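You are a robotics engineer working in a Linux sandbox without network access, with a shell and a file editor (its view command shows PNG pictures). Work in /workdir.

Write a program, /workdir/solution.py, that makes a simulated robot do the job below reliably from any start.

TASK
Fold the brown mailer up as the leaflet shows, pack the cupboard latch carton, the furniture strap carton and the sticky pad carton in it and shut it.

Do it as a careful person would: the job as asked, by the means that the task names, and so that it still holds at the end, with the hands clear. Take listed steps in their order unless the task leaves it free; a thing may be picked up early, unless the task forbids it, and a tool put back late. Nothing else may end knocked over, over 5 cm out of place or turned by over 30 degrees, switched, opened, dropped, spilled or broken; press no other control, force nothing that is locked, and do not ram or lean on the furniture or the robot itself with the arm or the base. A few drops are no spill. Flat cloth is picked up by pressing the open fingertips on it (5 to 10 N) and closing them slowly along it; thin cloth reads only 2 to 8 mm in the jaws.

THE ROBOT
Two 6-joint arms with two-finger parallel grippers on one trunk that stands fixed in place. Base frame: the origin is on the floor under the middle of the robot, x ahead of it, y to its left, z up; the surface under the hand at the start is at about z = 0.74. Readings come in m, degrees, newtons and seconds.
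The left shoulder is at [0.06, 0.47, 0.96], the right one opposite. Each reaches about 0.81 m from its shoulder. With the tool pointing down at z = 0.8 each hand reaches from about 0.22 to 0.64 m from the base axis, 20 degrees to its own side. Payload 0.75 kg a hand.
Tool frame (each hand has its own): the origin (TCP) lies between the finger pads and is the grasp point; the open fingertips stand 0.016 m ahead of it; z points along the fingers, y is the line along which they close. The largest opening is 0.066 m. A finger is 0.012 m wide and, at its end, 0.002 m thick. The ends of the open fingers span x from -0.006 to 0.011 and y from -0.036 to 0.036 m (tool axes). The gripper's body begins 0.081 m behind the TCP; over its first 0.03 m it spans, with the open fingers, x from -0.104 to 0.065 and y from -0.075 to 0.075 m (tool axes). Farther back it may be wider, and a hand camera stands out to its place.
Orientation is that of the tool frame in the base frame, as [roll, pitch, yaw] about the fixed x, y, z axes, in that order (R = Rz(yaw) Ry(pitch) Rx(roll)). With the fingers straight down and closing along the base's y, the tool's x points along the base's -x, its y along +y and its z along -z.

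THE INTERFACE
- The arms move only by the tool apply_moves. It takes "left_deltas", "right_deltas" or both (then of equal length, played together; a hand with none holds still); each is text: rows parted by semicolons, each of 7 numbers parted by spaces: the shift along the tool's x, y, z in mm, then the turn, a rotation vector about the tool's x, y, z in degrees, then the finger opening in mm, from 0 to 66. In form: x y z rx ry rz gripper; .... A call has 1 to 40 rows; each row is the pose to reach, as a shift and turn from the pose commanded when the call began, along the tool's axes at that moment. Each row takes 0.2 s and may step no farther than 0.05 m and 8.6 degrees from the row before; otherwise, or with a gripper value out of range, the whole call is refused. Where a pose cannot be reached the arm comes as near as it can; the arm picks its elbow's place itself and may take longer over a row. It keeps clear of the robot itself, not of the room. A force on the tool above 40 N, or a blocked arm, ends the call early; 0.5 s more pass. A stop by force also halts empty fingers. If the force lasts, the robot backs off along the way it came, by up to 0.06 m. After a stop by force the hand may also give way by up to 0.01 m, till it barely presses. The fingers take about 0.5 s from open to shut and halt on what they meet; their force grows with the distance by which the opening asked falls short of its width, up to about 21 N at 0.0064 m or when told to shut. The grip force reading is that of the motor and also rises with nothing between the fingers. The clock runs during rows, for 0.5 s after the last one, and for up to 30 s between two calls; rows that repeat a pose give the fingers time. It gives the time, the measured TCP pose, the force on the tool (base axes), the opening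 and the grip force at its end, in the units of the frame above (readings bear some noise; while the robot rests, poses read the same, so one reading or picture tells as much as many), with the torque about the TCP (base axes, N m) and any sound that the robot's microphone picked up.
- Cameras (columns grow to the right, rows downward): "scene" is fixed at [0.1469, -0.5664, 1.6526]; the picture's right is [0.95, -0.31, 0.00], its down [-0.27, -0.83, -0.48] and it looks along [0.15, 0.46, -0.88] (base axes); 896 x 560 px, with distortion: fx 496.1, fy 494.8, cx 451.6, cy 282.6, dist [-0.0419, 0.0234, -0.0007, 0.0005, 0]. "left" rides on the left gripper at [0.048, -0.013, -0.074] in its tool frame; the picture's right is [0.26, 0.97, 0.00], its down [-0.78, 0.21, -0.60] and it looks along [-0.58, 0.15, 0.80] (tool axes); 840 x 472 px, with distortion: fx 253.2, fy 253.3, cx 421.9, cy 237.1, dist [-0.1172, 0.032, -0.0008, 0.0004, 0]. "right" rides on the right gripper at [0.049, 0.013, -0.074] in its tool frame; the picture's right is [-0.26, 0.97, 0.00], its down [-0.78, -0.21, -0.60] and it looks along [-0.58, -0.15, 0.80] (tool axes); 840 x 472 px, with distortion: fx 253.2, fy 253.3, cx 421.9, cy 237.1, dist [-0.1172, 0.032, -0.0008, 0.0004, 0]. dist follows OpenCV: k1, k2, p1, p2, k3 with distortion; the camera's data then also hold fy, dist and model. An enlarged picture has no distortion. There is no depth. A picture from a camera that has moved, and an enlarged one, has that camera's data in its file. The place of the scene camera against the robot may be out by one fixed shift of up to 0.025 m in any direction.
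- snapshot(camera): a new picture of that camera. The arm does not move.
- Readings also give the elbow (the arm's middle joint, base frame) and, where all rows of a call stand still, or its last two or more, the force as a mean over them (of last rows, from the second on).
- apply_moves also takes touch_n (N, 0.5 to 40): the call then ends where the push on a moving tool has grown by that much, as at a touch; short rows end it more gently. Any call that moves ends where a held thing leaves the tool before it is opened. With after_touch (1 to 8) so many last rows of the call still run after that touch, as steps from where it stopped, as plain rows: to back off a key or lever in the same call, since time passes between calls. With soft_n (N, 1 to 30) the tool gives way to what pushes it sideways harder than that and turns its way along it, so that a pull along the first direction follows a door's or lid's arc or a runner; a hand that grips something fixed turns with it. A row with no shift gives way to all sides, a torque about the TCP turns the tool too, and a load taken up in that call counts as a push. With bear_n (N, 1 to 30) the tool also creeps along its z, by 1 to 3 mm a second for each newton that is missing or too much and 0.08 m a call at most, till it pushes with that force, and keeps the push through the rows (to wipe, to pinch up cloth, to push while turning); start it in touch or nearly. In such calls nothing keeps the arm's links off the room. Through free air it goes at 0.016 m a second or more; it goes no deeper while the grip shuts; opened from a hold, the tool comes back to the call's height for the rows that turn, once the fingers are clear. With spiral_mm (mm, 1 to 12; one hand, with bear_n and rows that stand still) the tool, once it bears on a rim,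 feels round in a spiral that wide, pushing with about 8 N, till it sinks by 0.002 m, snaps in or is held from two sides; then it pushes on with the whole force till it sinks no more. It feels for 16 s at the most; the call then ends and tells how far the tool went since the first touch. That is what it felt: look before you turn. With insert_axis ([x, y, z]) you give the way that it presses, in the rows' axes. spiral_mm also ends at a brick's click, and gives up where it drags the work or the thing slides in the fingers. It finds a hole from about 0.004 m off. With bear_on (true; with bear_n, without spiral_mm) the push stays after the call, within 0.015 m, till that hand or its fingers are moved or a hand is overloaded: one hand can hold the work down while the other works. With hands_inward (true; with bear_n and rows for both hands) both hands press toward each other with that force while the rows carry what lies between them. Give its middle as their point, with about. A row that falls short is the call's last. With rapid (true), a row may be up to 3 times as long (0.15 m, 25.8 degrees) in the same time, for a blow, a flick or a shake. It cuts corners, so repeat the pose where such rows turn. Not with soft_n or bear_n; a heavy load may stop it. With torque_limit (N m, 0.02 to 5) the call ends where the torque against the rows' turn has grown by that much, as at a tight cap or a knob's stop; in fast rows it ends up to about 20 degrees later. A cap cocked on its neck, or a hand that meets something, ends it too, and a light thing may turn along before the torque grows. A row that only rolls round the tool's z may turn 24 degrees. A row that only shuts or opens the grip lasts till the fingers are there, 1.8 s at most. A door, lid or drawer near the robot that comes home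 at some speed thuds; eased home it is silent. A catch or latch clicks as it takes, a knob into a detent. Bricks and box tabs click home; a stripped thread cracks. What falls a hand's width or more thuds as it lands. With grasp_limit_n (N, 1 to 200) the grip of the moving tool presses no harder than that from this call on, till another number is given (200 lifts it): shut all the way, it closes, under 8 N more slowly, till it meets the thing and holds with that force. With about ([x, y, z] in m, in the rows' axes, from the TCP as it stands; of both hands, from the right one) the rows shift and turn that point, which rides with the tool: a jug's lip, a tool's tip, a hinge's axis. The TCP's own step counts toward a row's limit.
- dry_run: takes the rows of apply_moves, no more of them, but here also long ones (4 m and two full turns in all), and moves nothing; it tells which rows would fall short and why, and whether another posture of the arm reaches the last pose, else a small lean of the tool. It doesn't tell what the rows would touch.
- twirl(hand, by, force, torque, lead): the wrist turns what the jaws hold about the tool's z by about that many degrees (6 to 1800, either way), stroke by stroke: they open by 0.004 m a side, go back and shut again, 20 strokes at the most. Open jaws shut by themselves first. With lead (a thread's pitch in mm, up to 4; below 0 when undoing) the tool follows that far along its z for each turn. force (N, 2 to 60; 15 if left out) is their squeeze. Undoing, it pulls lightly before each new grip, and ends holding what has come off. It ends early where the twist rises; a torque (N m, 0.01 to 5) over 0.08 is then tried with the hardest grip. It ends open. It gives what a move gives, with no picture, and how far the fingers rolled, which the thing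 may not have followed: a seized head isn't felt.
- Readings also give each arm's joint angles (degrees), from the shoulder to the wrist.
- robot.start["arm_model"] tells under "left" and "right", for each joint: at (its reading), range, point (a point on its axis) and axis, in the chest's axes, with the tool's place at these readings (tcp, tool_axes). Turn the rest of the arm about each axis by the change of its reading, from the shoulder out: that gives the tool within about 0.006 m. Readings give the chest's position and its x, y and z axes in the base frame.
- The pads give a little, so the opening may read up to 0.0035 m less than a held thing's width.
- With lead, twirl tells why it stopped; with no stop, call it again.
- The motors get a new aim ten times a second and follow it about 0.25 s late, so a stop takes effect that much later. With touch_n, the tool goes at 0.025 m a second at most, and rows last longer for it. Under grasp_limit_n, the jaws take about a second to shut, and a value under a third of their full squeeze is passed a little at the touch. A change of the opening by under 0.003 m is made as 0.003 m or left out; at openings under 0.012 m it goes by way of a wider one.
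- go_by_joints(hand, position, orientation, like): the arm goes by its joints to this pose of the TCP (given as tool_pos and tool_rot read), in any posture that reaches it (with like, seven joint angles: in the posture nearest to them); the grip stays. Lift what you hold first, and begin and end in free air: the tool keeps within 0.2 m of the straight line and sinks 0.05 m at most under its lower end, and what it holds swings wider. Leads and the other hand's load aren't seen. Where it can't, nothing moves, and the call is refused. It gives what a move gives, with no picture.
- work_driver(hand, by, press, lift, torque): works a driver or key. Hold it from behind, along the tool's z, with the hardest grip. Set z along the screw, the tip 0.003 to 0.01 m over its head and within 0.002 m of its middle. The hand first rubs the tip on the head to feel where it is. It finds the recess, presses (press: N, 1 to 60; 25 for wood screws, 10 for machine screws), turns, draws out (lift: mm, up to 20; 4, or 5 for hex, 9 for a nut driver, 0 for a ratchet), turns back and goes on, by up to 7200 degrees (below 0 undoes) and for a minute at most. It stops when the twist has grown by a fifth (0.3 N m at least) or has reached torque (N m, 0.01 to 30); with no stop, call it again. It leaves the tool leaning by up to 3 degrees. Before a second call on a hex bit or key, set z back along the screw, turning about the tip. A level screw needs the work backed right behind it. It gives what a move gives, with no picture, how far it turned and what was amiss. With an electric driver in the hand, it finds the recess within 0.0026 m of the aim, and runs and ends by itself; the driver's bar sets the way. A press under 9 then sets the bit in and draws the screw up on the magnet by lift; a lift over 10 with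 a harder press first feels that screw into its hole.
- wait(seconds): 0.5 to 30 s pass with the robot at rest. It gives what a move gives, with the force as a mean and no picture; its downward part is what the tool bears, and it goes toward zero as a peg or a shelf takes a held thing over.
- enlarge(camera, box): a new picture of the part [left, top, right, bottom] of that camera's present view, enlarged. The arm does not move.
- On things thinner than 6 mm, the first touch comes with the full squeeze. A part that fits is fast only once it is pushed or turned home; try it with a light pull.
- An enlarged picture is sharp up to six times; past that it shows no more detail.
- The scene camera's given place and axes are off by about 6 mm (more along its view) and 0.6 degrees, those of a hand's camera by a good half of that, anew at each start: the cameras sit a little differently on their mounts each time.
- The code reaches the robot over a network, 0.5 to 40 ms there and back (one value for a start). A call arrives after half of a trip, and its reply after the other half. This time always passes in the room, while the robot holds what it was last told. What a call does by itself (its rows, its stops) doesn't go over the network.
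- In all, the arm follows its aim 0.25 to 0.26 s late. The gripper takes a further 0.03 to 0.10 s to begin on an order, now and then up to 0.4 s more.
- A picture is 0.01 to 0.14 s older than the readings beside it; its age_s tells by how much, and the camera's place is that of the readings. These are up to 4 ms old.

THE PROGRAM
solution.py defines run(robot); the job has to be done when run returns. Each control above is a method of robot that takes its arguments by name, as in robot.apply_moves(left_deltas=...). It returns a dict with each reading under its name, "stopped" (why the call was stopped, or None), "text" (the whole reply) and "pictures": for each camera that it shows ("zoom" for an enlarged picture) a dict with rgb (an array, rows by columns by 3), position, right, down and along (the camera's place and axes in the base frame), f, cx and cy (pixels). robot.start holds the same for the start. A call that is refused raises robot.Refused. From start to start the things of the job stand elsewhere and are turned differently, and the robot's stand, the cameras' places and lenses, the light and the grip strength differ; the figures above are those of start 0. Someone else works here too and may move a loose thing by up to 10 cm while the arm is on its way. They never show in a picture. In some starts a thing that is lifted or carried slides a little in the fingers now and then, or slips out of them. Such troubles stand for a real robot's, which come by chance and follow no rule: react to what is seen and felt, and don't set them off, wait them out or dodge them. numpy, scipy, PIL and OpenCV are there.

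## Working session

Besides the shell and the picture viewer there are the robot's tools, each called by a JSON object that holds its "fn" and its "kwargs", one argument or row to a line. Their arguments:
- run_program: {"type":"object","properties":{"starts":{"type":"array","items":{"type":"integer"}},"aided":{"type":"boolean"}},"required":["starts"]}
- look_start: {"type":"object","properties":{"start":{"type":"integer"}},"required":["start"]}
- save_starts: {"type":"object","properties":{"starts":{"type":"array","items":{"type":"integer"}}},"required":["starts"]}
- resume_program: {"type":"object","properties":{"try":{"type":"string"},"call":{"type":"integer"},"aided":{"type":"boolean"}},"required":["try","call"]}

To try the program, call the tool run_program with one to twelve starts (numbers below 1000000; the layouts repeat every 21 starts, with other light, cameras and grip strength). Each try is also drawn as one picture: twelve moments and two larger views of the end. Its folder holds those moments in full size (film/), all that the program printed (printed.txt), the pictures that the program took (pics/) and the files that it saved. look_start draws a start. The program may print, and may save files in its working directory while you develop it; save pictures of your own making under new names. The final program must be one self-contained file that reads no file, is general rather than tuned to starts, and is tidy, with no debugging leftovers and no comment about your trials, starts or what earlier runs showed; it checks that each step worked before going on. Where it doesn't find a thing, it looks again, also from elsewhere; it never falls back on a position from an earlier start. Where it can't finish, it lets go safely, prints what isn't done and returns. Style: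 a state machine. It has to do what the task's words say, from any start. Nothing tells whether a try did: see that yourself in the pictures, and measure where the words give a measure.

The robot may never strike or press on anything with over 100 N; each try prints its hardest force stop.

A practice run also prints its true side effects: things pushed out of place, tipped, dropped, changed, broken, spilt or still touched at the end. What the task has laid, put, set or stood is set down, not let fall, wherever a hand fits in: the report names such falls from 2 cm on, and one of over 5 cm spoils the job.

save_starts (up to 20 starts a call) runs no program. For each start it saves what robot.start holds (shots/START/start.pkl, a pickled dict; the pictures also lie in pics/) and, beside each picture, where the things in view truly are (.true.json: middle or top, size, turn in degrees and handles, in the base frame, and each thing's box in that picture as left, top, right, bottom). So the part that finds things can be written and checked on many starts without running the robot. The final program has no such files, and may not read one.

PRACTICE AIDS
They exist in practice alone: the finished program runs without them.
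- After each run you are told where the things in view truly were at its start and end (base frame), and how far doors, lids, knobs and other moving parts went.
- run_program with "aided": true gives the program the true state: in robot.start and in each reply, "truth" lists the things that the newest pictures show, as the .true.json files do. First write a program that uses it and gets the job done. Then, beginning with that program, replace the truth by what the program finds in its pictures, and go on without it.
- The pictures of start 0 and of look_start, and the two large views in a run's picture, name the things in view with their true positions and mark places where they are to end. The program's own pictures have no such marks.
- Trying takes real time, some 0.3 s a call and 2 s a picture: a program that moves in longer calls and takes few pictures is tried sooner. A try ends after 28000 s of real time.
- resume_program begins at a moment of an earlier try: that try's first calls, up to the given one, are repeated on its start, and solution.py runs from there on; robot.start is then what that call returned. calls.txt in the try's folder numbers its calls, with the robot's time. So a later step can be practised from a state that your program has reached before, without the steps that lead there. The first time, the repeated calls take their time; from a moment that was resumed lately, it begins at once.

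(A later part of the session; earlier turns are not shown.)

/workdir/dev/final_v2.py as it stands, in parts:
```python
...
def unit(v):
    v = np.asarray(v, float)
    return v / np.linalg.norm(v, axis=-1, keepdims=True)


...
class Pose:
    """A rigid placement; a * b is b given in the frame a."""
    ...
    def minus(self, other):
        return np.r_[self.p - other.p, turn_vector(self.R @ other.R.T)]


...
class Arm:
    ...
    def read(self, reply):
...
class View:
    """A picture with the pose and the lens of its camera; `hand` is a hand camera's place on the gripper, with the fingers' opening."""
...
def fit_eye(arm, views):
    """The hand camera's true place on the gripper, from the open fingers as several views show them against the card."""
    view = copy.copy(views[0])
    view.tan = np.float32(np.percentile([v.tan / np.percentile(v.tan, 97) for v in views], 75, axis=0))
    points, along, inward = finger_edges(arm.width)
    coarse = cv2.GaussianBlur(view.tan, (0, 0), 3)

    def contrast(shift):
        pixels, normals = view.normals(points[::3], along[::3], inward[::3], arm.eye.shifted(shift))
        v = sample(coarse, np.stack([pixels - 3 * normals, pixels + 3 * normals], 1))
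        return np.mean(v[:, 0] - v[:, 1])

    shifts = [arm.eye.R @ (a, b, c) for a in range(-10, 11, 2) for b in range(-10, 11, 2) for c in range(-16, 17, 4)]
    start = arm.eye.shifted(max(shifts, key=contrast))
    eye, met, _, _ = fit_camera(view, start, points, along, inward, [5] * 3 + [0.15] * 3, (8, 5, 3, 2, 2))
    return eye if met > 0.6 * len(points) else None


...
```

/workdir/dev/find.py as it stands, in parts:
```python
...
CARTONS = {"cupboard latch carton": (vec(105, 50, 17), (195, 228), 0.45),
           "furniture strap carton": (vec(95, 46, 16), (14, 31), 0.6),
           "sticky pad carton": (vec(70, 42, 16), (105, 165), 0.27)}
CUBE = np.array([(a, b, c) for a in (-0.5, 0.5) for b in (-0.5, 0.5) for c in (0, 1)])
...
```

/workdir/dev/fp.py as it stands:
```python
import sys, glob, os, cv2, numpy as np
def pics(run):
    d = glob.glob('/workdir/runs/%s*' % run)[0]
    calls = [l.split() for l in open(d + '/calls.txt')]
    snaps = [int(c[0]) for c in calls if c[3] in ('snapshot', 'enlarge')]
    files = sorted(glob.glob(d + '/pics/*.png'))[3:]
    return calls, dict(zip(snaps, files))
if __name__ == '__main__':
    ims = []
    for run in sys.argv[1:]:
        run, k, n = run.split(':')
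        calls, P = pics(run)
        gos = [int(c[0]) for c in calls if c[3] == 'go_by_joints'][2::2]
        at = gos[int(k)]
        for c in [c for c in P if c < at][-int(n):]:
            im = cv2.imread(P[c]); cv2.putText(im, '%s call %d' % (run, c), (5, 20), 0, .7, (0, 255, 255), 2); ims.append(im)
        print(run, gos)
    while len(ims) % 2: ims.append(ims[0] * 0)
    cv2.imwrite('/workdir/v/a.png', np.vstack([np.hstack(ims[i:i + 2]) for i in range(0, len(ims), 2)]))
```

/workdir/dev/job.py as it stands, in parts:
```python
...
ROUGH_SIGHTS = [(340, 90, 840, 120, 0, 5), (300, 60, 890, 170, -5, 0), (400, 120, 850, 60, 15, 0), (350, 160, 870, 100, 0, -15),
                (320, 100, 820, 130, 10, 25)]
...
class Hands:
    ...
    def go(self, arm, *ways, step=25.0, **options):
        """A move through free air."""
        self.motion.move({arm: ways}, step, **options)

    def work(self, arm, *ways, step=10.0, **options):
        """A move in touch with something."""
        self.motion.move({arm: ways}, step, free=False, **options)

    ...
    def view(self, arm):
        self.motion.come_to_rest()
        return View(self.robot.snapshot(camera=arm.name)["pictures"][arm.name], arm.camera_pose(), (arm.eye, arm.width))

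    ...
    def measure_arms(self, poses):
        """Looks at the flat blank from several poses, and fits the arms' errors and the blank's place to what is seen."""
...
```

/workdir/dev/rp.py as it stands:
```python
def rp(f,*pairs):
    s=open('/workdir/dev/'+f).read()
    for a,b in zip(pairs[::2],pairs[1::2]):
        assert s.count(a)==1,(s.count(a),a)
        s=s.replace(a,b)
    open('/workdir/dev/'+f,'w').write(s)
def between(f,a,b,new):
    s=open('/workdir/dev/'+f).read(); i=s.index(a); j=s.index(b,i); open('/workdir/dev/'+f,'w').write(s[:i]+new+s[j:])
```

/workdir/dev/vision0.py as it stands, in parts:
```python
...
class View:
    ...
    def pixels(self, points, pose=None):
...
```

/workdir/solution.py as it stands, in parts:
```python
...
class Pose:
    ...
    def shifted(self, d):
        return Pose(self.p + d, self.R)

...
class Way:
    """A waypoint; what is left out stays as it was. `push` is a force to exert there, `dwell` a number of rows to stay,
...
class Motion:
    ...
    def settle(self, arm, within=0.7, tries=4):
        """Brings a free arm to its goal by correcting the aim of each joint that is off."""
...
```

```bash
cd /workdir/dev; ls /workdir/runs | sed 's/_.*//' | sort | uniq -c | tail -15; cat > eyet.py <<'E'
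import sys, glob, json, types, copy, importlib.util, cv2, numpy as np
spec = importlib.util.spec_from_file_location('S', sys.argv[1]); S = importlib.util.module_from_spec(spec); spec.loader.exec_module(S)
def load(f):
    d = json.load(open(f[:-4] + '.json')); d['rgb'] = cv2.imread(f)[..., ::-1].copy(); return d
def nominal(side):
    return S.Pose((48.6, -12.9 * side, -74.1), S.unit(np.array([[0.2559 * side, 0.9667, 0], [-0.7758, 0.2053 * side, -0.5966], [-0.5768, 0.1527 * side, 0.8025]])).T)
def groups(d):
    fs = sorted(glob.glob(d + '/pics/*.png'), key=lambda f: int(f.split('/')[-1].split('_')[0]))[3:]
    out, cur = [], []
    for f in fs:
        cam = f[:-4].split('_')[-1]
        if cur and cur[0][:-4].split('_')[-1] == cam: cur.append(f)
        else:
            out.append(cur); cur = [f]
    return [g for g in out if len(g) >= 4]
orig = S.fit_camera
last = {}
def spy(*a):
    r = orig(*a); last['r'] = (r[1], len(a[2])); return r
S.fit_camera = spy
if __name__ == '__main__':
  for pat in sys.argv[2:]:
    for d in sorted(glob.glob('/workdir/runs/%s*' % pat)):
        line = d.split('/')[-1] + ': '
        for g in groups(d)[:7 if '424' in d else 4]:
            cam = g[0][:-4].split('_')[-1]; side = 1 if cam == 'left' else -1
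            g = g[:5] if len(g) <= 6 else g[-7:] if cam == 'left' else g[:7]
            arm = types.SimpleNamespace(eye=nominal(side), width=65.9)
            eye = S.fit_eye(arm, [S.View(load(f)) for f in g])
            line += '%s%d %.2f %s | ' % (cam[0], len(g), last['r'][0] / last['r'][1], np.round(eye.minus(arm.eye)[:3], 1) if eye else None)
        print(line)
E
python3 eyet.py final_v2.py 080 081 078 077
```

```text
      6 067
      1 068
      6 069
      6 070
      6 071
      6 072
      6 073
      1 074
      1 075
      1 076
      1 077
      1 078
      6 079
      6 080
      6 081
080_start420: l5 1.00 [-0.7  1.9  0.8] | r5 1.00 [ 1.7  1.7 -1.4] | l5 1.00 [-0.7  1.9  0.8] | r5 1.00 [ 1.7  1.6 -1.5] | 
080_start421: l5 0.82 [-0.7 -0.   0.1] | r5 1.00 [-2.3  0.4  5.1] | l5 1.00 [-0.8 -0.1  0.2] | r5 1.00 [-1.9  0.5  4.4] | 
080_start422: l5 0.94 [-1.7  0.6  2.6] | r5 1.00 [ 1.3 -2.1 -3.5] | l5 1.00 [-1.7  0.6  2.6] | r5 1.00 [ 1.3 -2.1 -3.5] | 
080_start423: l5 1.00 [-2.1  1.7  1.4] | r5 0.98 [-4.6 -1.5  8. ] | l5 1.00 [-2.1  1.6  1.4] | r5 1.00 [-4.4 -1.5  7.2] | 
080_start424: l5 0.59 None | l5 0.59 None | l5 0.58 None | l5 0.60 [-6.  -0.5  8.2] | r5 1.00 [ 3.5 -1.9 -0.8] | l5 1.00 [-6.  -0.6  8.4] | r5 1.00 [ 3.5 -1.8 -0.8] | 
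080_start425: l5 1.00 [ 2.2 -2.1 -0.8] | r5 1.00 [ 2.1  0.3 -5.4] | l5 1.00 [ 2.2 -2.1 -0.8] | r5 1.00 [ 2.1  0.4 -5.3] | 
081_start426: l5 0.75 [-5.4  2.7  5.1] | r5 1.00 [ 0.2 -1.8  1.5] | l5 1.00 [-5.4  2.6  5.2] | r5 1.00 [ 0.9 -1.7  0. ] | 
081_start427: l5 0.93 [-3.4 -0.3  3.8] | r5 1.00 [-0.7 -0.7  0.2] | l5 1.00 [-3.4 -0.2  3.6] | r5 1.00 [-0.7 -0.7  0.2] | 
081_start428: l5 1.00 [ 3.2 -3.3 -6.5] | r5 0.86 [ 2.1 -0.6 -5.4] | l5 1.00 [ 3.3 -3.3 -6.6] | r5 1.00 [ 2.5 -0.3 -6. ] | 
081_start429: l5 1.00 [ 3.4 -0.2  0.3] | r5 0.96 [-4.  -4.7  4.8] | l5 1.00 [ 3.4 -0.2  0.2] | r5 1.00 [-4.  -4.7  4.6] | 
081_start430: l5 1.00 [-0.7 -1.3 -0. ] | r5 0.98 [-2.  -0.6  2.3] | l5 1.00 [-0.7 -1.3 -0.1] | r5 1.00 [-2.1 -0.7  2.2] | 
081_start431: l5 1.00 [ 3.7  2.1 -2.4] | r5 0.70 [-0.2 -0.9 -1.6] | l5 1.00 [ 3.7  2.1 -2.4] | r5 1.00 [-0.1 -0.9 -1.9] | 
078_start213: 
077_start54: 
```

```bash
cd /workdir/dev; for p in 88 100; do sed "s/for v in views\], 75, axis=0/for v in views], $p, axis=0/" final_v2.py > t_$p.py; echo == $p; python3 eyet.py t_$p.py 080 081 073 072 | cut -c1-190; done; python3 fp.py 081_start431:0:4; grep -n "" /workdir/runs/081_start431/calls.txt | sed -n 55,110p | cut -d: -f2 | tr '\n' ';'
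```

```text
== 88
080_start420: l5 1.00 [-0.7  1.9  0.8] | r5 1.00 [ 1.7  1.7 -1.4] | l5 1.00 [-0.7  1.9  0.8] | r5 1.00 [ 1.7  1.7 -1.5] | 
080_start421: l5 1.00 [-0.8  0.   0.1] | r5 1.00 [-2.3  0.4  5.1] | l5 1.00 [-0.8 -0.1  0.1] | r5 1.00 [-2.   0.5  4.4] | 
080_start422: l5 0.97 [-1.7  0.6  2.5] | r5 1.00 [ 1.3 -2.1 -3.5] | l5 1.00 [-1.7  0.6  2.6] | r5 1.00 [ 1.3 -2.1 -3.5] | 
080_start423: l5 1.00 [-2.1  1.7  1.4] | r5 1.00 [-4.6 -1.5  7.9] | l5 1.00 [-2.1  1.7  1.4] | r5 1.00 [-4.3 -1.4  7.2] | 
080_start424: l5 0.90 [-6.  -0.6  8.2] | l5 0.86 [-6.  -0.6  8.3] | l5 0.88 [-6.  -0.6  8.3] | l5 0.85 [-6.  -0.6  8.3] | r5 1.00 [ 3.5 -1.9 -0.8] | l5 1.00 [-6.  -0.6  8.4] | r5 1.00 [ 3.5 
080_start425: l5 1.00 [ 2.2 -2.1 -0.8] | r5 1.00 [ 2.1  0.3 -5.4] | l5 1.00 [ 2.2 -2.1 -0.8] | r5 1.00 [ 2.1  0.3 -5.4] | 
081_start426: l5 0.94 [-5.4  2.6  5.1] | r5 1.00 [ 0.2 -1.8  1.5] | l5 1.00 [-5.4  2.6  5.2] | r5 1.00 [ 0.9 -1.6 -0. ] | 
081_start427: l5 1.00 [-3.4 -0.3  3.6] | r5 1.00 [-0.7 -0.7  0.2] | l5 1.00 [-3.4 -0.3  3.6] | r5 1.00 [-0.7 -0.7  0.2] | 
081_start428: l5 1.00 [ 3.2 -3.3 -6.5] | r5 0.93 [ 2.1 -0.5 -5.3] | l5 1.00 [ 3.2 -3.2 -6.6] | r5 1.00 [ 2.5 -0.3 -6. ] | 
081_start429: l5 1.00 [ 3.4 -0.2  0.2] | r5 1.00 [-4.  -4.7  4.8] | l5 1.00 [ 3.4 -0.2  0.2] | r5 1.00 [-4.  -4.7  4.6] | 
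081_start430: l5 1.00 [-0.7 -1.3 -0.1] | r5 1.00 [-2.1 -0.6  2.2] | l5 1.00 [-0.7 -1.3 -0.2] | r5 1.00 [-2.1 -0.6  2.2] | 
081_start431: l5 1.00 [ 3.7  2.1 -2.4] | r5 0.92 [-0.1 -0.9 -1.7] | l5 1.00 [ 3.7  2.1 -2.4] | r5 1.00 [-0.1 -0.9 -2. ] | 
073_start110: l5 1.00 [ 0.2 -0.6  0.8] | r5 1.00 [ 2.7 -0.9 -0.6] | l5 1.00 [ 0.2 -0.6  0.7] | r5 1.00 [ 2.7 -0.9 -0.6] | 
073_start116: l5 1.00 [2.1 2.1 0.4] | r5 0.56 None | l5 1.00 [2.  2.  0.3] | r5 1.00 [ 0.7  1.7 -1.9] | 
073_start210: l5 1.00 [-2.5  0.4 -3.9] | r5 1.00 [-2.6  4.9 -3.8] | l5 1.00 [-2.5  0.4 -4. ] | r5 1.00 [-2.7  4.9 -3.9] | 
073_start213: l5 1.00 [-4.9  0.2 -0.6] | r5 1.00 [ 0.3  3.2 -0.2] | l5 1.00 [-5.   0.1 -0.7] | r5 1.00 [ 0.3  3.2 -0.3] | 
073_start222: l5 1.00 [ 4.6 -3.8 -4.9] | r5 1.00 [-0.5  0.5 -2.9] | l5 1.00 [ 4.7 -3.8 -5.1] | r5 1.00 [-0.5  0.5 -2.9] | 
073_start226: l5 1.00 [ 2.5 -2.6 -1. ] | r5 1.00 [ 0.4  0.6 -2.2] | l5 1.00 [ 2.4 -2.7 -0.9] | r5 1.00 [ 0.4  0.6 -2.2] | 
072_start210: l5 1.00 [-2.5  0.4 -3.9] | r5 1.00 [-2.6  4.9 -3.9] | l5 1.00 [-2.5  0.4 -4. ] | r5 1.00 [-2.7  4.9 -3.9] | 
072_start213: l5 1.00 [-4.9  0.2 -0.6] | r5 1.00 [ 0.3  3.2 -0.2] | l5 1.00 [-5.   0.1 -0.6] | r5 1.00 [ 0.3  3.2 -0.3] | 
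072_start219: l5 1.00 [-5.4 -0.8  8.4] | r5 1.00 [-1.1  3.2 -4.3] | l5 1.00 [-5.4 -0.8  8.4] | r5 1.00 [-1.1  3.2 -4.4] | 
072_start222: l5 1.00 [ 4.6 -3.8 -5. ] | r5 1.00 [-0.5  0.5 -2.9] | l5 1.00 [ 4.7 -3.8 -5.1] | r5 1.00 [-0.4  0.5 -3.1] | 
072_start226: l5 0.98 [ 2.5 -2.6 -1. ] | r5 1.00 [ 0.4  0.6 -2.2] | l5 1.00 [ 2.4 -2.7 -1. ] | r5 1.00 [ 0.4  0.6 -2.2] | 
072_start229: l5 1.00 [-5.7 -0.3 -0.2] | r5 1.00 [-1.6  2.9 -0.9] | l5 1.00 [-5.7 -0.3 -0.2] | r5 1.00 [-1.6  2.9 -0.9] | 
== 100
080_start420: l5 1.00 [-0.7  1.9  0.8] | r5 1.00 [ 1.7  1.7 -1.5] | l5 1.00 [-0.7  1.9  0.8] | r5 1.00 [ 1.7  1.7 -1.5] | 
080_start421: l5 1.00 [-0.8 -0.   0.2] | r5 1.00 [-2.3  0.3  5.1] | l5 1.00 [-0.8 -0.1  0.1] | r5 1.00 [-2.   0.5  4.4] | 
080_start422: l5 1.00 [-1.7  0.6  2.6] | r5 1.00 [ 1.4 -2.2 -3.5] | l5 1.00 [-1.7  0.6  2.5] | r5 1.00 [ 1.3 -2.1 -3.5] | 
080_start423: l5 1.00 [-2.1  1.7  1.4] | r5 1.00 [-4.6 -1.5  7.9] | l5 1.00 [-2.1  1.7  1.4] | r5 1.00 [-4.3 -1.4  7.2] | 
080_start424: l5 0.92 [-6.  -0.6  8.5] | l5 0.88 [-5.9 -0.6  8.4] | l5 0.92 [-5.9 -0.6  8.5] | l5 0.89 [-5.9 -0.6  8.4] | r5 1.00 [ 3.5 -1.9 -0.9] | l5 1.00 [-6.  -0.6  8.4] | r5 1.00 [ 3.5 
080_start425: l5 1.00 [ 2.2 -2.1 -0.8] | r5 1.00 [ 2.1  0.3 -5.4] | l5 1.00 [ 2.2 -2.2 -0.9] | r5 1.00 [ 2.1  0.3 -5.4] | 
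081_start426: l5 0.98 [-5.4  2.6  5.2] | r5 1.00 [ 0.2 -1.8  1.5] | l5 1.00 [-5.4  2.6  5.2] | r5 1.00 [ 0.9 -1.6 -0. ] | 
081_start427: l5 1.00 [-3.4 -0.2  3.6] | r5 1.00 [-0.7 -0.7  0.2] | l5 1.00 [-3.4 -0.3  3.5] | r5 1.00 [-0.7 -0.7  0.2] | 
081_start428: l5 1.00 [ 3.2 -3.3 -6.5] | r5 1.00 [ 2.1 -0.4 -5.2] | l5 1.00 [ 3.2 -3.2 -6.6] | r5 1.00 [ 2.5 -0.2 -6. ] | 
081_start429: l5 1.00 [ 3.4 -0.2  0.2] | r5 1.00 [-4.  -4.7  4.8] | l5 1.00 [ 3.4 -0.2  0.2] | r5 1.00 [-4.  -4.7  4.6] | 
081_start430: l5 1.00 [-0.7 -1.3 -0.1] | r5 1.00 [-2.1 -0.6  2.2] | l5 1.00 [-0.7 -1.3 -0.2] | r5 1.00 [-2.1 -0.6  2.2] | 
081_start431: l5 1.00 [ 3.7  2.1 -2.4] | r5 0.92 [-0.2 -0.9 -1.6] | l5 1.00 [ 3.7  2.1 -2.4] | r5 1.00 [-0.1 -0.9 -2. ] | 
073_start110: l5 1.00 [ 0.2 -0.7  0.8] | r5 1.00 [ 2.7 -0.9 -0.6] | l5 1.00 [ 0.2 -0.6  0.7] | r5 1.00 [ 2.7 -0.8 -0.7] | 
073_start116: l5 1.00 [2.1 2.1 0.3] | r5 0.23 None | l5 0.98 [2.  2.  0.2] | r5 1.00 [ 0.7  1.7 -2.1] | 
073_start210: l5 1.00 [-2.5  0.4 -4. ] | r5 1.00 [-2.6  4.9 -3.9] | l5 1.00 [-2.5  0.4 -4. ] | r5 1.00 [-2.7  4.9 -3.9] | 
073_start213: l5 1.00 [-4.8  0.2 -0.7] | r5 1.00 [ 0.3  3.2 -0.2] | l5 1.00 [-4.9  0.1 -0.7] | r5 1.00 [ 0.3  3.2 -0.4] | 
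073_start222: l5 1.00 [ 4.6 -3.8 -5. ] | r5 1.00 [-0.5  0.5 -2.9] | l5 1.00 [ 4.6 -3.8 -5.1] | r5 1.00 [-0.5  0.5 -2.9] | 
073_start226: l5 1.00 [ 2.4 -2.6 -0.9] | r5 1.00 [ 0.4  0.6 -2.2] | l5 1.00 [ 2.4 -2.6 -1. ] | r5 1.00 [ 0.4  0.6 -2.3] | 
072_start210: l5 1.00 [-2.5  0.4 -4. ] | r5 1.00 [-2.6  4.9 -3.9] | l5 1.00 [-2.5  0.4 -4. ] | r5 1.00 [-2.7  4.9 -3.9] | 
072_start213: l5 1.00 [-4.9  0.2 -0.6] | r5 1.00 [ 0.3  3.2 -0.2] | l5 1.00 [-4.9  0.1 -0.8] | r5 1.00 [ 0.3  3.2 -0.4] | 
072_start219: l5 1.00 [-5.4 -0.8  8.4] | r5 1.00 [-1.1  3.1 -4.3] | l5 1.00 [-5.4 -0.8  8.4] | r5 1.00 [-1.1  3.2 -4.4] | 
072_start222: l5 1.00 [ 4.6 -3.8 -5. ] | r5 1.00 [-0.5  0.5 -2.9] | l5 1.00 [ 4.7 -3.8 -5.1] | r5 1.00 [-0.4  0.5 -3.1] | 
072_start226: l5 1.00 [ 2.4 -2.6 -1. ] | r5 1.00 [ 0.4  0.6 -2.2] | l5 1.00 [ 2.4 -2.7 -1. ] | r5 1.00 [ 0.4  0.6 -2.2] | 
072_start229: l5 1.00 [-5.7 -0.3 -0.2] | r5 1.00 [-1.6  2.9 -0.9] | l5 1.00 [-5.7 -0.3 -0.2] | r5 1.00 [-1.6  2.9 -0.9] | 
081_start431 [66]
55 68.3 s apply_moves;56 70.5 s apply_moves;57 71.5 s wait;58 71.5 s snapshot;59 72.6 s apply_moves;60 73.3 s apply_moves;61 74.0 s apply_moves;62 74.8 s apply_moves;63 76.1 s apply_moves;64 77.0 s apply_moves;65 81.7 s apply_moves;66 82.4 s go_by_joints;67 84.9 s apply_moves;68 88.0 s apply_moves;69 88.8 s go_by_joints;70 92.9 s apply_moves;71 93.9 s wait;72 93.9 s snapshot;73 94.0 s snapshot;74 96.5 s apply_moves;75 97.5 s wait;76 97.5 s snapshot;77 98.7 s apply_moves;78 100.0 s apply_moves;79 103.0 s apply_moves;80 104.1 s apply_moves;81 106.0 s apply_moves;82 107.5 s apply_moves;83 108.8 s apply_moves;84 110.7 s apply_moves;85 115.2 s apply_moves;86 116.2 s wait;87 116.2 s snapshot;88 116.3 s snapshot;89 118.2 s apply_moves;90 119.2 s wait;91 119.2 s snapshot;92 119.3 s snapshot;93 122.5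 s apply_moves;94 126.6 s apply_moves;95 128.9 s apply_moves;96 131.6 s apply_moves;97 132.7 s wait;98 132.7 s snapshot;99 132.7 s snapshot;100 137.1 s apply_moves;101 138.1 s wait;102 138.1 s snapshot;103 138.1 s snapshot;104 142.2 s apply_moves;105 143.2 s wait;106 143.2 s snapshot;107 143.3 s snapshot;108 143.6 s snapshot;109 143.7 s snapshot;110 145.5 s apply_moves;
```

View /workdir/v/a.png

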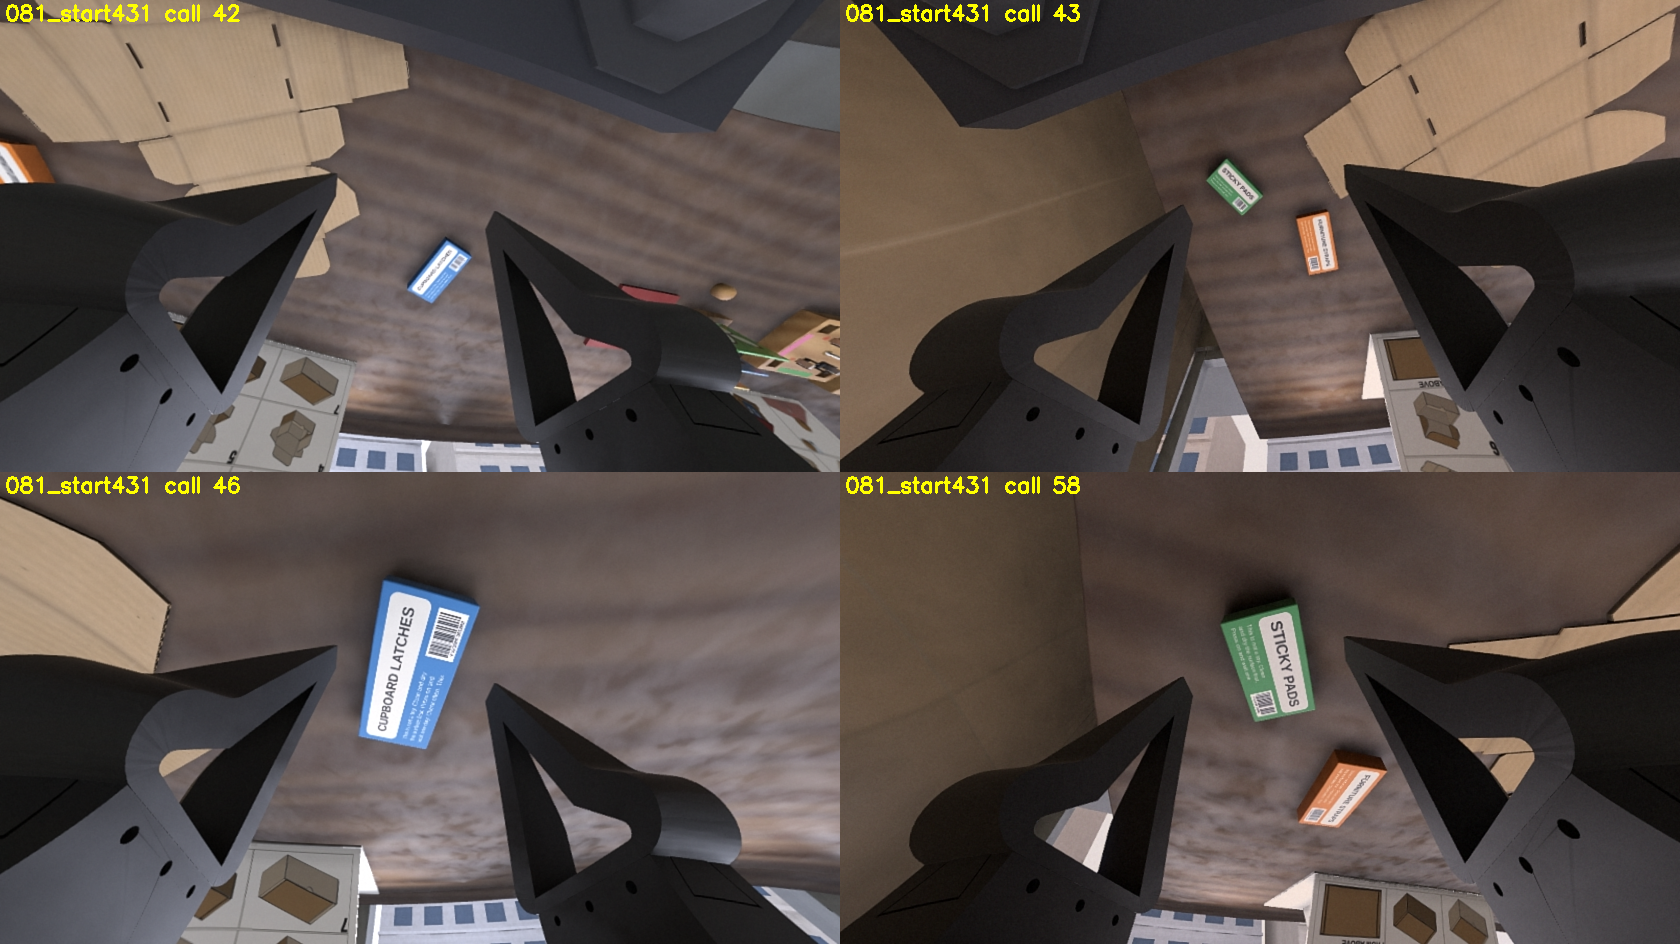

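```bash
cd /workdir/dev; python3 eyet.py final_v2.py 073_start116; cat /workdir/runs/073_start116/printed.txt; python3 - <<'E'
import fp, cv2, numpy as np, eyet
E
python3 - <<'E'
import fp, cv2, numpy as np, glob
calls,P=fp.pics('081_start431')
ims=[]
for c in (43,73,58,76):
    im=cv2.imread(P[c]); cv2.putText(im,'431 call %d'%c,(5,20),0,.7,(0,255,255),2); ims.append(im)
cv2.imwrite('/workdir/v/a.png',np.vstack([np.hstack(ims[:2]),np.hstack(ims[2:])]))
fs=sorted(glob.glob('/workdir/runs/073_start116/pics/*_right.png'))[:9]
ims=[]
for f in fs:
    im=cv2.resize(cv2.imread(f),(560,315)); cv2.putText(im,f.split('/')[-1],(5,20),0,0.6,(0,255,255),2); ims.append(im)
cv2.imwrite('/workdir/v/b.png',np.vstack([np.hstack(ims[i:i+3]) for i in range(0,9,3)]))
E
```

```text
073_start116: l5 1.00 [2.1 2.1 0.4] | r5 0.65 [ 0.7  1.5 -2. ] | l5 1.00 [2.1 2.  0.2] | r5 1.00 [ 0.7  1.7 -1.8] | 
fold the back wall: the left back ear did not come up
stopped before fold the tuck flapTraceback (most recent call last):
  File "<stdin>", line 1, in <module>
  File "/workdir/dev/eyet.py", line 2, in <module>
    spec = importlib.util.spec_from_file_location('S', sys.argv[1]); S = importlib.util.module_from_spec(spec); spec.loader.exec_module(S)
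                                                       ~~~~~~~~^^^
IndexError: list index out of range
```

View /workdir/v/a.png

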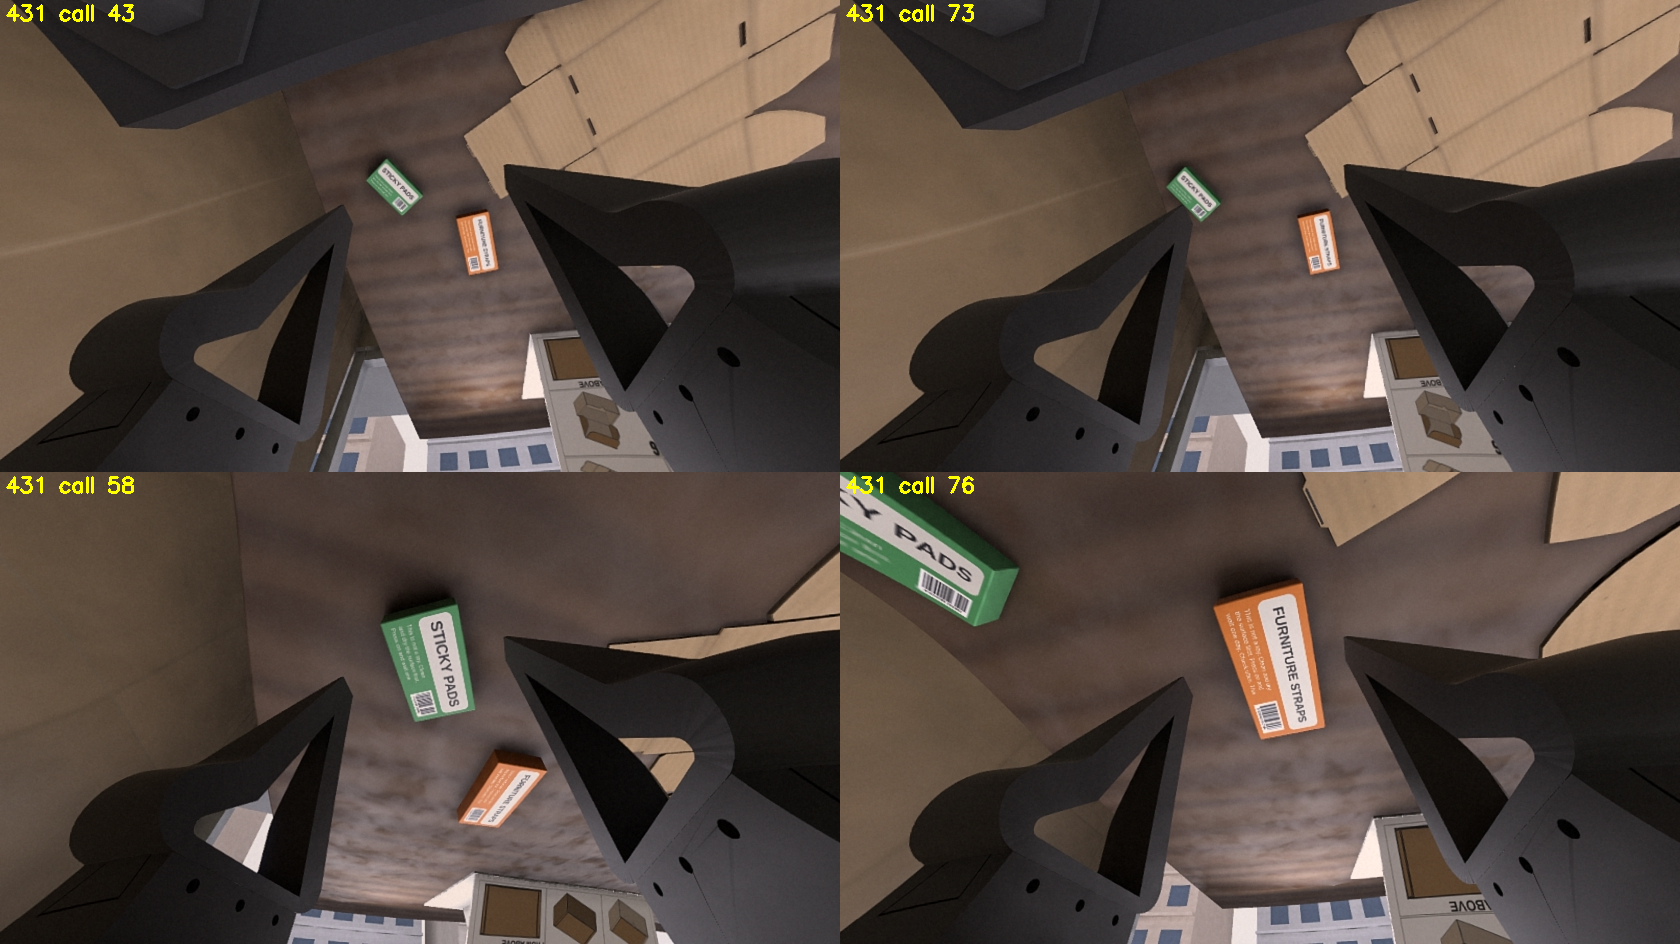

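View /workdir/v/b.png

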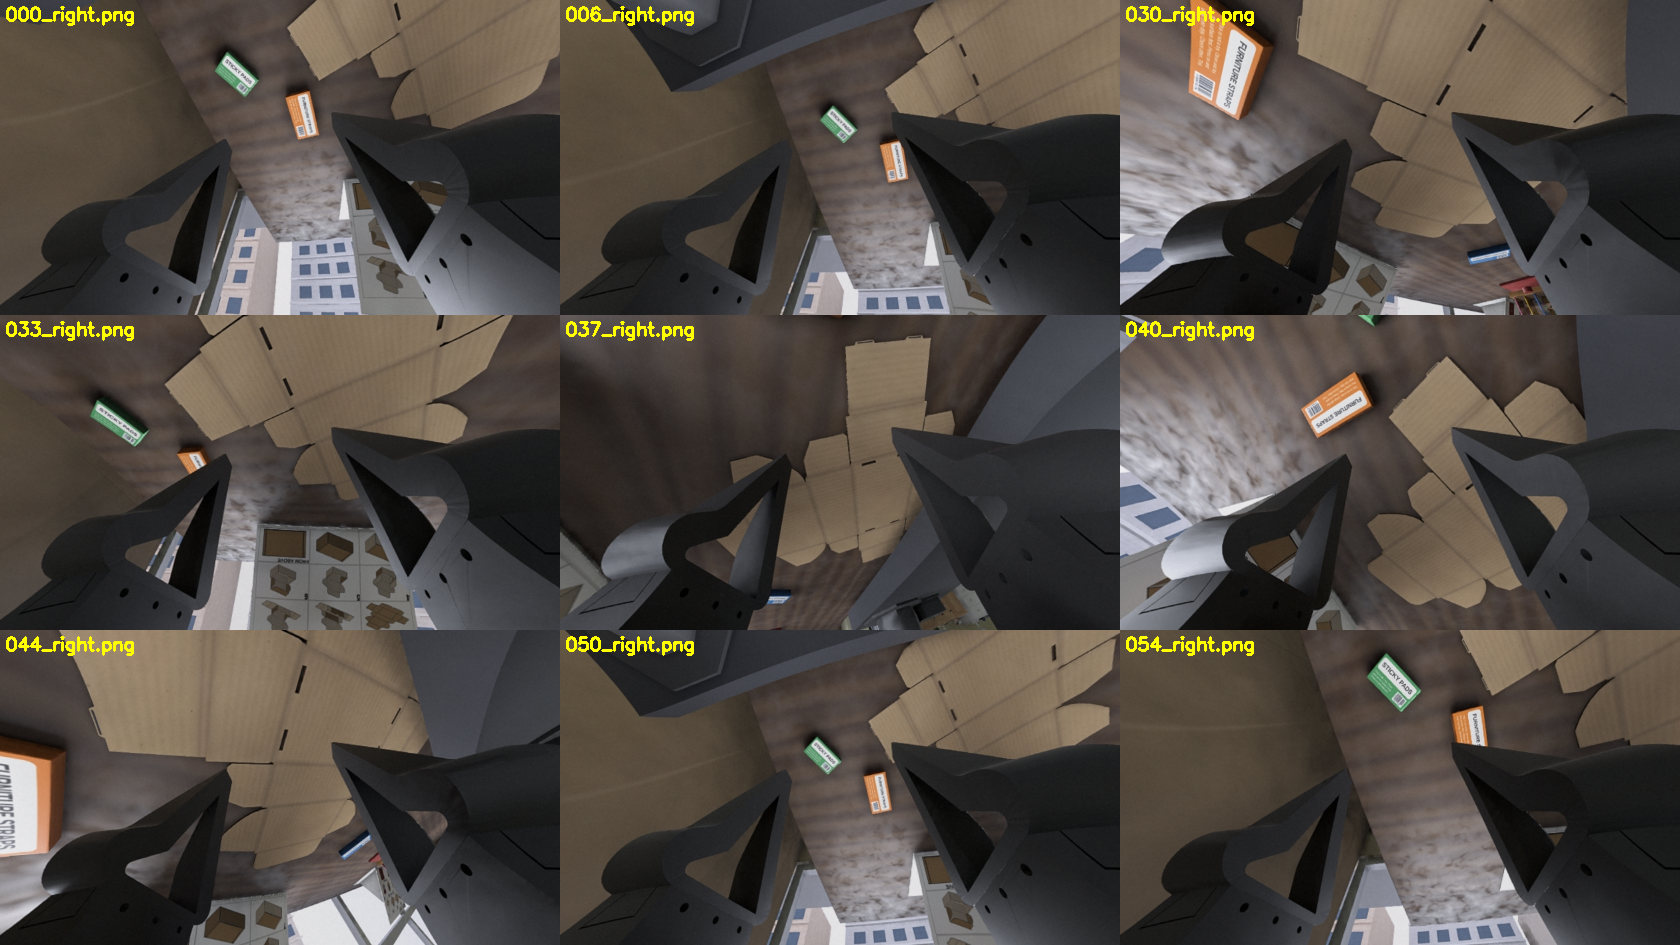

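```bash
cd /workdir/dev; sed -n 24,125p find.py; sed -n 674,714p job.py
```

```text
# Each carton: its size, and the range of hue and the least saturation of its print.
CARTONS = {"cupboard latch carton": (vec(105, 50, 17), (195, 228), 0.45),
           "furniture strap carton": (vec(95, 46, 16), (14, 31), 0.6),
           "sticky pad carton": (vec(70, 42, 16), (105, 165), 0.27)}
CUBE = np.array([(a, b, c) for a in (-0.5, 0.5) for b in (-0.5, 0.5) for c in (0, 1)])
ROSE = np.array([(cos(a), sin(a)) for a in range(0, 360, 10)])


class Carton:
    """A carton as it lies: the pose of its foot's middle, its length, width and height there, and how far the picture departs from that."""

    def __init__(self, name, pose, size, misfit=0.0):
        self.name, self.pose, self.size, self.misfit = name, pose, size, misfit

    def at(self, pose):
        return Carton(self.name, pose, self.size)

    def footprint(self, margin=0.0):
        """Points all over its foot, grown by the margin."""
        grid = np.linspace(-0.5, 0.5, 9)
        return self.pose(np.array([(a, b, 0) for a in grid for b in grid]) * (self.size + 2 * margin))


def carton_outlines(view, name):
    """Outlines of the patches that have a carton's colour, each with its label, the largest first."""
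    size, (low, high), least = CARTONS[name]
    hue, saturation, value = cv2.split(cv2.cvtColor(view.smooth, cv2.COLOR_RGB2HSV))
    strong = (hue > low) & (hue < high) & (saturation > least) & (value > 45)
    _, labels, stats, middles = cv2.connectedComponentsWithStats(cv2.dilate(np.uint8(strong), np.ones((7, 7))))
    for k in 1 + np.argsort(-stats[1:, 4])[:4]:
        seed, middle = strong & (labels == k), view.on_plane(middles[k:k + 1], TABLE + 10)[0]
        if seed.sum() < 25 or not (130 < middle[0] < 720 and abs(middle[1]) < 620):
            continue
        near = np.zeros(seed.shape, np.uint8)
        cv2.fillConvexPoly(near, cv2.convexHull(np.int32(view.pixels(middle + np.c_[ROSE, np.zeros(len(ROSE))] * 0.95 * size[0]))), 1)
        ring, near = cv2.dilate(near, np.ones((9, 9))) > near, near > 0
        if not ring.any() or not (seed & near).any():
            continue
        ink = np.median(view.smooth[seed & (value >= np.median(value[seed]))], 0)
        white = view.smooth[near][np.argmax(view.smooth[near].min(1))]
        around = view.smooth[ring & ~strong]
        around = [np.median(part, 0) for part in np.array_split(around[np.argsort(around.sum(1))], 8) if len(part)]
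        own = [ink * t for t in np.linspace(0.4, 1.1, 8)] + [ink + t * (white - ink) for t in np.linspace(0.1, 1, 10)]
        palette = np.sqrt(own + [colour * t for colour in around for t in np.linspace(0.3, 1.2, 7)])
        whole = np.zeros(seed.shape, np.uint8)
        whole[near] = cKDTree(palette).query(np.sqrt(view.smooth[near]))[1] < len(own)
        parts = cv2.connectedComponents(cv2.morphologyEx(whole, cv2.MORPH_OPEN, np.ones((3, 3))))[1]
        counts = np.bincount(parts[seed], minlength=2)[1:]
        if counts.any():
            yield cv2.convexHull(cv2.findNonZero(np.uint8(np.isin(parts, 1 + np.flatnonzero(counts > 0.1 * counts.max())))))[:, 0].astype(float)


def fit_carton(view, name, outline, floor, loose=0.0):
    """The carton, lying on any of its faces at a height within about `loose` of `floor`, whose silhouette is most like the outline;
    its sides may be lost in the shade."""
    extent, fits = (outline @ ROSE.T).max(0) + 0.3, []
    for handicap, order, corners in ((0, (0, 1, 2), CUBE), (0.3, (0, 1, 2), CUBE[1::2]), (1, (0, 2, 1), CUBE), (1.5, (1, 2, 0), CUBE)):
        size = CARTONS[name][0][list(order)]
        middle, sides, yaw = cv2.minAreaRect(np.float32(view.on_plane(outline, floor + size[2] / 2)[:, :2]))
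        scale = np.linalg.norm(vec(*middle, floor) - view.pose.p) / view.focal[0]

        def placed(x):
            return Pose((x[0], x[1], floor + loose * x[3]), rot_z(x[2]))

        def misfits(x):
            return np.r_[((view.pixels(placed(x)(corners * size)) @ ROSE.T).max(0) - extent) * scale, x[3]]

        fit = min((least_squares(misfits, (*middle, yaw + quarter, 0), method="lm", max_nfev=100) for quarter in (0, 90)), key=lambda f: f.cost)
        fits.append(Carton(name, placed(fit.x), size, np.sqrt(2 * fit.cost / len(ROSE)) + handicap))
    return min(fits, key=lambda carton: carton.misfit)


def seek_carton(view, name, floor=TABLE, loose=0.0):
    """The patch within the arms' reach that is most like the carton, or None."""
    found = [fit_carton(view, name, outline, floor, loose) for outline in carton_outlines(view, name)]
    return min((carton for carton in found if carton.misfit < 15), key=lambda carton: carton.misfit, default=None)
    def park(self, arm, name, grasp):
        """Moves a carton over which the hand hovers to a free place."""
        spot = self.parking_place(arm, self.cartons[name])
        if spot is None:
            raise Trouble(f"there is no free place for the {name}")
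        self.pick(arm, name, grasp)
        for pose in (spot.pose, spot.pose * Pose(R=rot_z(180))):
            way = Way((pose * grasp.pose).shifted(25 * Z), roomy=True)
            if self.motion.reaches(arm, way, pose * grasp.pose) and room_to_stand(pose * grasp.pose, arm.side) > 10:
                self.carry(arm, name, way)
                self.cartons[name] = spot.at(pose)
                break
        self.set_down(arm, name, self.cartons[name].pose * grasp.pose, 14)

    def put_in(self, arm, name, grasp):
        """Takes a carton over which the hand hovers and lays it in the mailer, on those already there."""
        floor = CARD + sum(CARTONS[other][0][2] for other in self.packed)
        self.pick(arm, name, grasp)

        def at(v, up):
            place = self.box.pose * Pose((2, v * arm.side, floor + up))
            return min((place * Pose(R=rot_z(yaw)) * grasp.pose for yaw in (90, -90)), key=lambda pose: -pose.R[1, 0] * arm.side)

        beside = at(220, 100 - floor)
        self.carry(arm, name, Way(beside.shifted(-70 * Z), roomy=True), beside)
        self.look_in_place()
        self.carry(arm, name, at(0, 100 - floor), at(0, 78 - floor))
        self.motion.settle(arm, within=1.0)
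        self.set_down(arm, name, at(0, 0 if self.packed else 4), 6)
        self.go(arm, at(0, 125 - floor))

    def lies_inside(self, arm, name):
        """Looks into the mailer for a carton."""
        self.go(arm, Way(self.box.pose * Pose((-5, 60 * arm.side, 120), tool_axes(Z, arm.side * Y)), 66, roomy=True))
        floor = TABLE + CARD + sum(CARTONS[other][0][2] for other in self.packed)
        seen = seek_carton(self.view(arm), name, floor, 3)
        self.stand_by(arm)
        if seen is None:
            return False
        u, v, z = self.box.pose.inverse()(seen.pose(CUBE * seen.size)).T
        return np.abs(u).max() < 50 and np.abs(v).max() < 79 and z.max() < 66
```

```bash
cd /workdir/dev; python3 - <<'E'
s=open('final_v2.py').read()
old="np.percentile([v.tan / np.percentile(v.tan, 97) for v in views], 75, axis=0)"
assert old in s
open('t_a.py','w').write(s.replace(old,"np.percentile([np.minimum(v.tan / np.percentile(v.tan, 97), 1) for v in views], 90, axis=0)"))
open('t_b.py','w').write(s.replace(old,"np.max([np.minimum(v.tan / np.percentile(v.tan, 95), 1) for v in views], axis=0)"))
open('t_c.py','w').write(s.replace(old,"np.max([np.minimum(v.tan / np.percentile(v.tan, 92), 1) for v in views], axis=0)"))
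E
cat > eyes.py <<'E'
import sys, glob, types, numpy as np
import eyet
from eyet import *
res=[]
for pat in sys.argv[2:]:
    for d in sorted(glob.glob('/workdir/runs/%s*' % pat)):
        got={'left':[], 'right':[]}
        for g in groups(d)[:7 if '424' in d else 4]:
            cam = g[0][:-4].split('_')[-1]; side = 1 if cam == 'left' else -1
            if len(g) not in (4,5,6,7,8): continue
            g = g[:5] if len(g) <= 6 else g[-7:] if cam == 'left' else g[:7]
            arm = types.SimpleNamespace(eye=nominal(side), width=65.9)
            eye = S.fit_eye(arm, [S.View(load(f)) for f in g])
            got[cam].append((last['r'][0]/last['r'][1], eye.minus(arm.eye) if eye else np.full(6,np.nan)))
        for cam,v in got.items():
            for f,e in v[:-1]: res.append((f, np.linalg.norm((e-v[-1][1])[:3]), v[-1][0], d.split('/')[-1]+cam[0]))
res.sort()
print(len(res), 'lowest', [(round(f,2),n) for f,_,_,n in res[:7]])
print('diff', np.nanpercentile([r[1] for r in res],[50,90,100]).round(2), 'fine min', min(r[2] for r in res))
E
for t in final_v2 t_a t_b t_c; do echo $t; python3 eyes.py $t.py 080 081 079 073 072 071 070 069 2>&1 | tail -2; done
```

```text
final_v2
99 lowest [(0.58, '080_start424l'), (0.59, '080_start424l'), (0.59, '080_start424l'), (0.6, '080_start424l'), (0.65, '071_start116r'), (0.65, '073_start116r'), (0.67, '069_start46l')]
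diff [0.1  0.41 1.69] fine min 0.9915254237288136
t_a
99 lowest [(0.77, '071_start116r'), (0.78, '073_start116r'), (0.83, '079_start300l'), (0.87, '080_start424l'), (0.87, '080_start424l'), (0.89, '070_start48l'), (0.91, '080_start424l')]
diff [0.07 0.35 1.69] fine min 1.0
t_b
99 lowest [(0.88, '080_start424l'), (0.89, '080_start424l'), (0.9, '069_start46l'), (0.92, '073_start116r'), (0.92, '071_start116r'), (0.92, '080_start424l'), (0.92, '080_start424l')]
diff [0.09 0.38 1.69] fine min 0.9915254237288136
t_c
99 lowest [(0.88, '080_start424l'), (0.89, '080_start424l'), (0.9, '069_start46l'), (0.92, '080_start424l'), (0.92, '080_start424l'), (0.92, '073_start116r'), (0.92, '071_start116r')]
diff [0.1  0.41 1.69] fine min 0.9915254237288136
```

```bash
cd /workdir/dev; cat mk.sh; cat > e.py <<'E'
from rp import *
rp('vision0.py', "np.float32(np.percentile([v.tan / np.percentile(v.tan, 97) for v in views], 75, axis=0))",
   "np.float32(np.max([np.minimum(v.tan / np.percentile(v.tan, 95), 1) for v in views], axis=0))")
rp('find.py', '''def carton_outlines(view, name):
    """Outlines of the patches that have a carton's colour, each with its label, the largest first."""
    size, (low, high), least = CARTONS[name]
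    hue, saturation, value = cv2.split(cv2.cvtColor(view.smooth, cv2.COLOR_RGB2HSV))
    strong = (hue > low) & (hue < high) & (saturation > least) & (value > 45)
''', '''def inked(view, name):
    """The pixels that have the colour of a carton's print."""
    _, (low, high), least = CARTONS[name]
    hue, saturation, value = cv2.split(cv2.cvtColor(view.smooth, cv2.COLOR_RGB2HSV))
    return (hue > low) & (hue < high) & (saturation > least) & (value > 45)


def lies_there(view, carton):
    """Whether a carton's colour shows within its supposed outline and hardly at all around it, however much the fingers hide."""
    ink, counts = inked(view, carton.name), []
    for margin in (5, 20):
        corners = view.pixels(carton.pose(CUBE * (carton.size + (2 * margin, 2 * margin, 0))))
        counts.append(ink[cv2.fillConvexPoly(np.zeros(ink.shape, np.uint8), cv2.convexHull(np.int32(corners)), 1) > 0].sum())
    print("INK", carton.name, counts)
    return counts[0] > max(200, 0.85 * counts[1])


def carton_outlines(view, name):
    """Outlines of the patches that have a carton's colour, each with its label, the largest first."""
    size, strong, value = CARTONS[name][0], inked(view, name), view.smooth.max(2)
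''')
rp('job.py', '''        """Brings the open hand over a carton and looks at it from there, till it lies where the hand is aimed. Gives the grasp."""
        for _ in range(4):''', '''        """Brings the open hand down to just over a carton, looking on the way, till it lies where the hand is aimed. Gives the grasp."""
        for _ in range(5):''',
'''(seen.size == carton.size).all():
                return grasp
''', '''(seen.size == carton.size).all():
                self.go(arm, Way((self.cartons[name].pose * grasp.pose).shifted(22 * Z), grasp.opening, dwell=1))
                self.motion.settle(arm, within=1.2)
                if lies_there(self.view(arm), self.cartons[name]):
                    return grasp
''',
'''        carton = self.cartons[name]
        pose = carton.pose * grasp.pose
        self.go(arm, Way(pose.shifted(22 * Z), grasp.opening, dwell=1))
        self.motion.settle(arm, within=1.2)
        self.work(arm, pose, step=6)
        if arm.pose.p[2] > pose.p[2] + 4:
''', '''        pose = self.cartons[name].pose * grasp.pose
        self.work(arm, pose, step=6)
        if arm.pose.p[2] > pose.p[2] + 4:
            self.work(arm, pose.shifted(30 * Z))
''',
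"self.measure_arms(ROUGH_SIGHTS)", "self.measure_arms(np.array(ROUGH_SIGHTS) - (0, 15 * self.failures, 0, 0, 0, 0))")
E
python3 e.py; sh mk.sh '{"stop": 2}'; grep -n "def dev\|stop" /workdir/solution.py | tail -8
```

```text
# mk.sh [final] | mk.sh '{"stop":3}'
cd /workdir/dev; cat core.py vision0.py box.py track.py find.py job.py > clean.py
if [ "$1" = final ]; then cp clean.py ../solution.py; else cat clean.py harness.py > ../solution.py; echo "${1:-{\}}" > cfg.json; fi
python3 -m py_compile ../solution.py && cat cfg.json
{"stop": 2}
316:            if stop and "left the tool" in stop and not carrying:
317:                first += int(re.search(r"row (\d+)", stop + " row 40")[1]) - 1
322:            if stop or "short" in reply["text"]:
326:                raise Trouble(f"a move ended early: {stop or 'a row fell short'}")
1906:CFG = dict(resume=None, stop=None, film=(), keep=True)
1927:                if l and not l.startswith(('left_', 'right_', 'chest', 't:', 'stops so')) and 'joints allow' not in l: tr('    TEXT', l[:260])
2043:        if CFG['stop'] is not None and k >= CFG['stop']: raise SystemExit
2052:    except SystemExit: print('stopped before', J.to_do[0])
```

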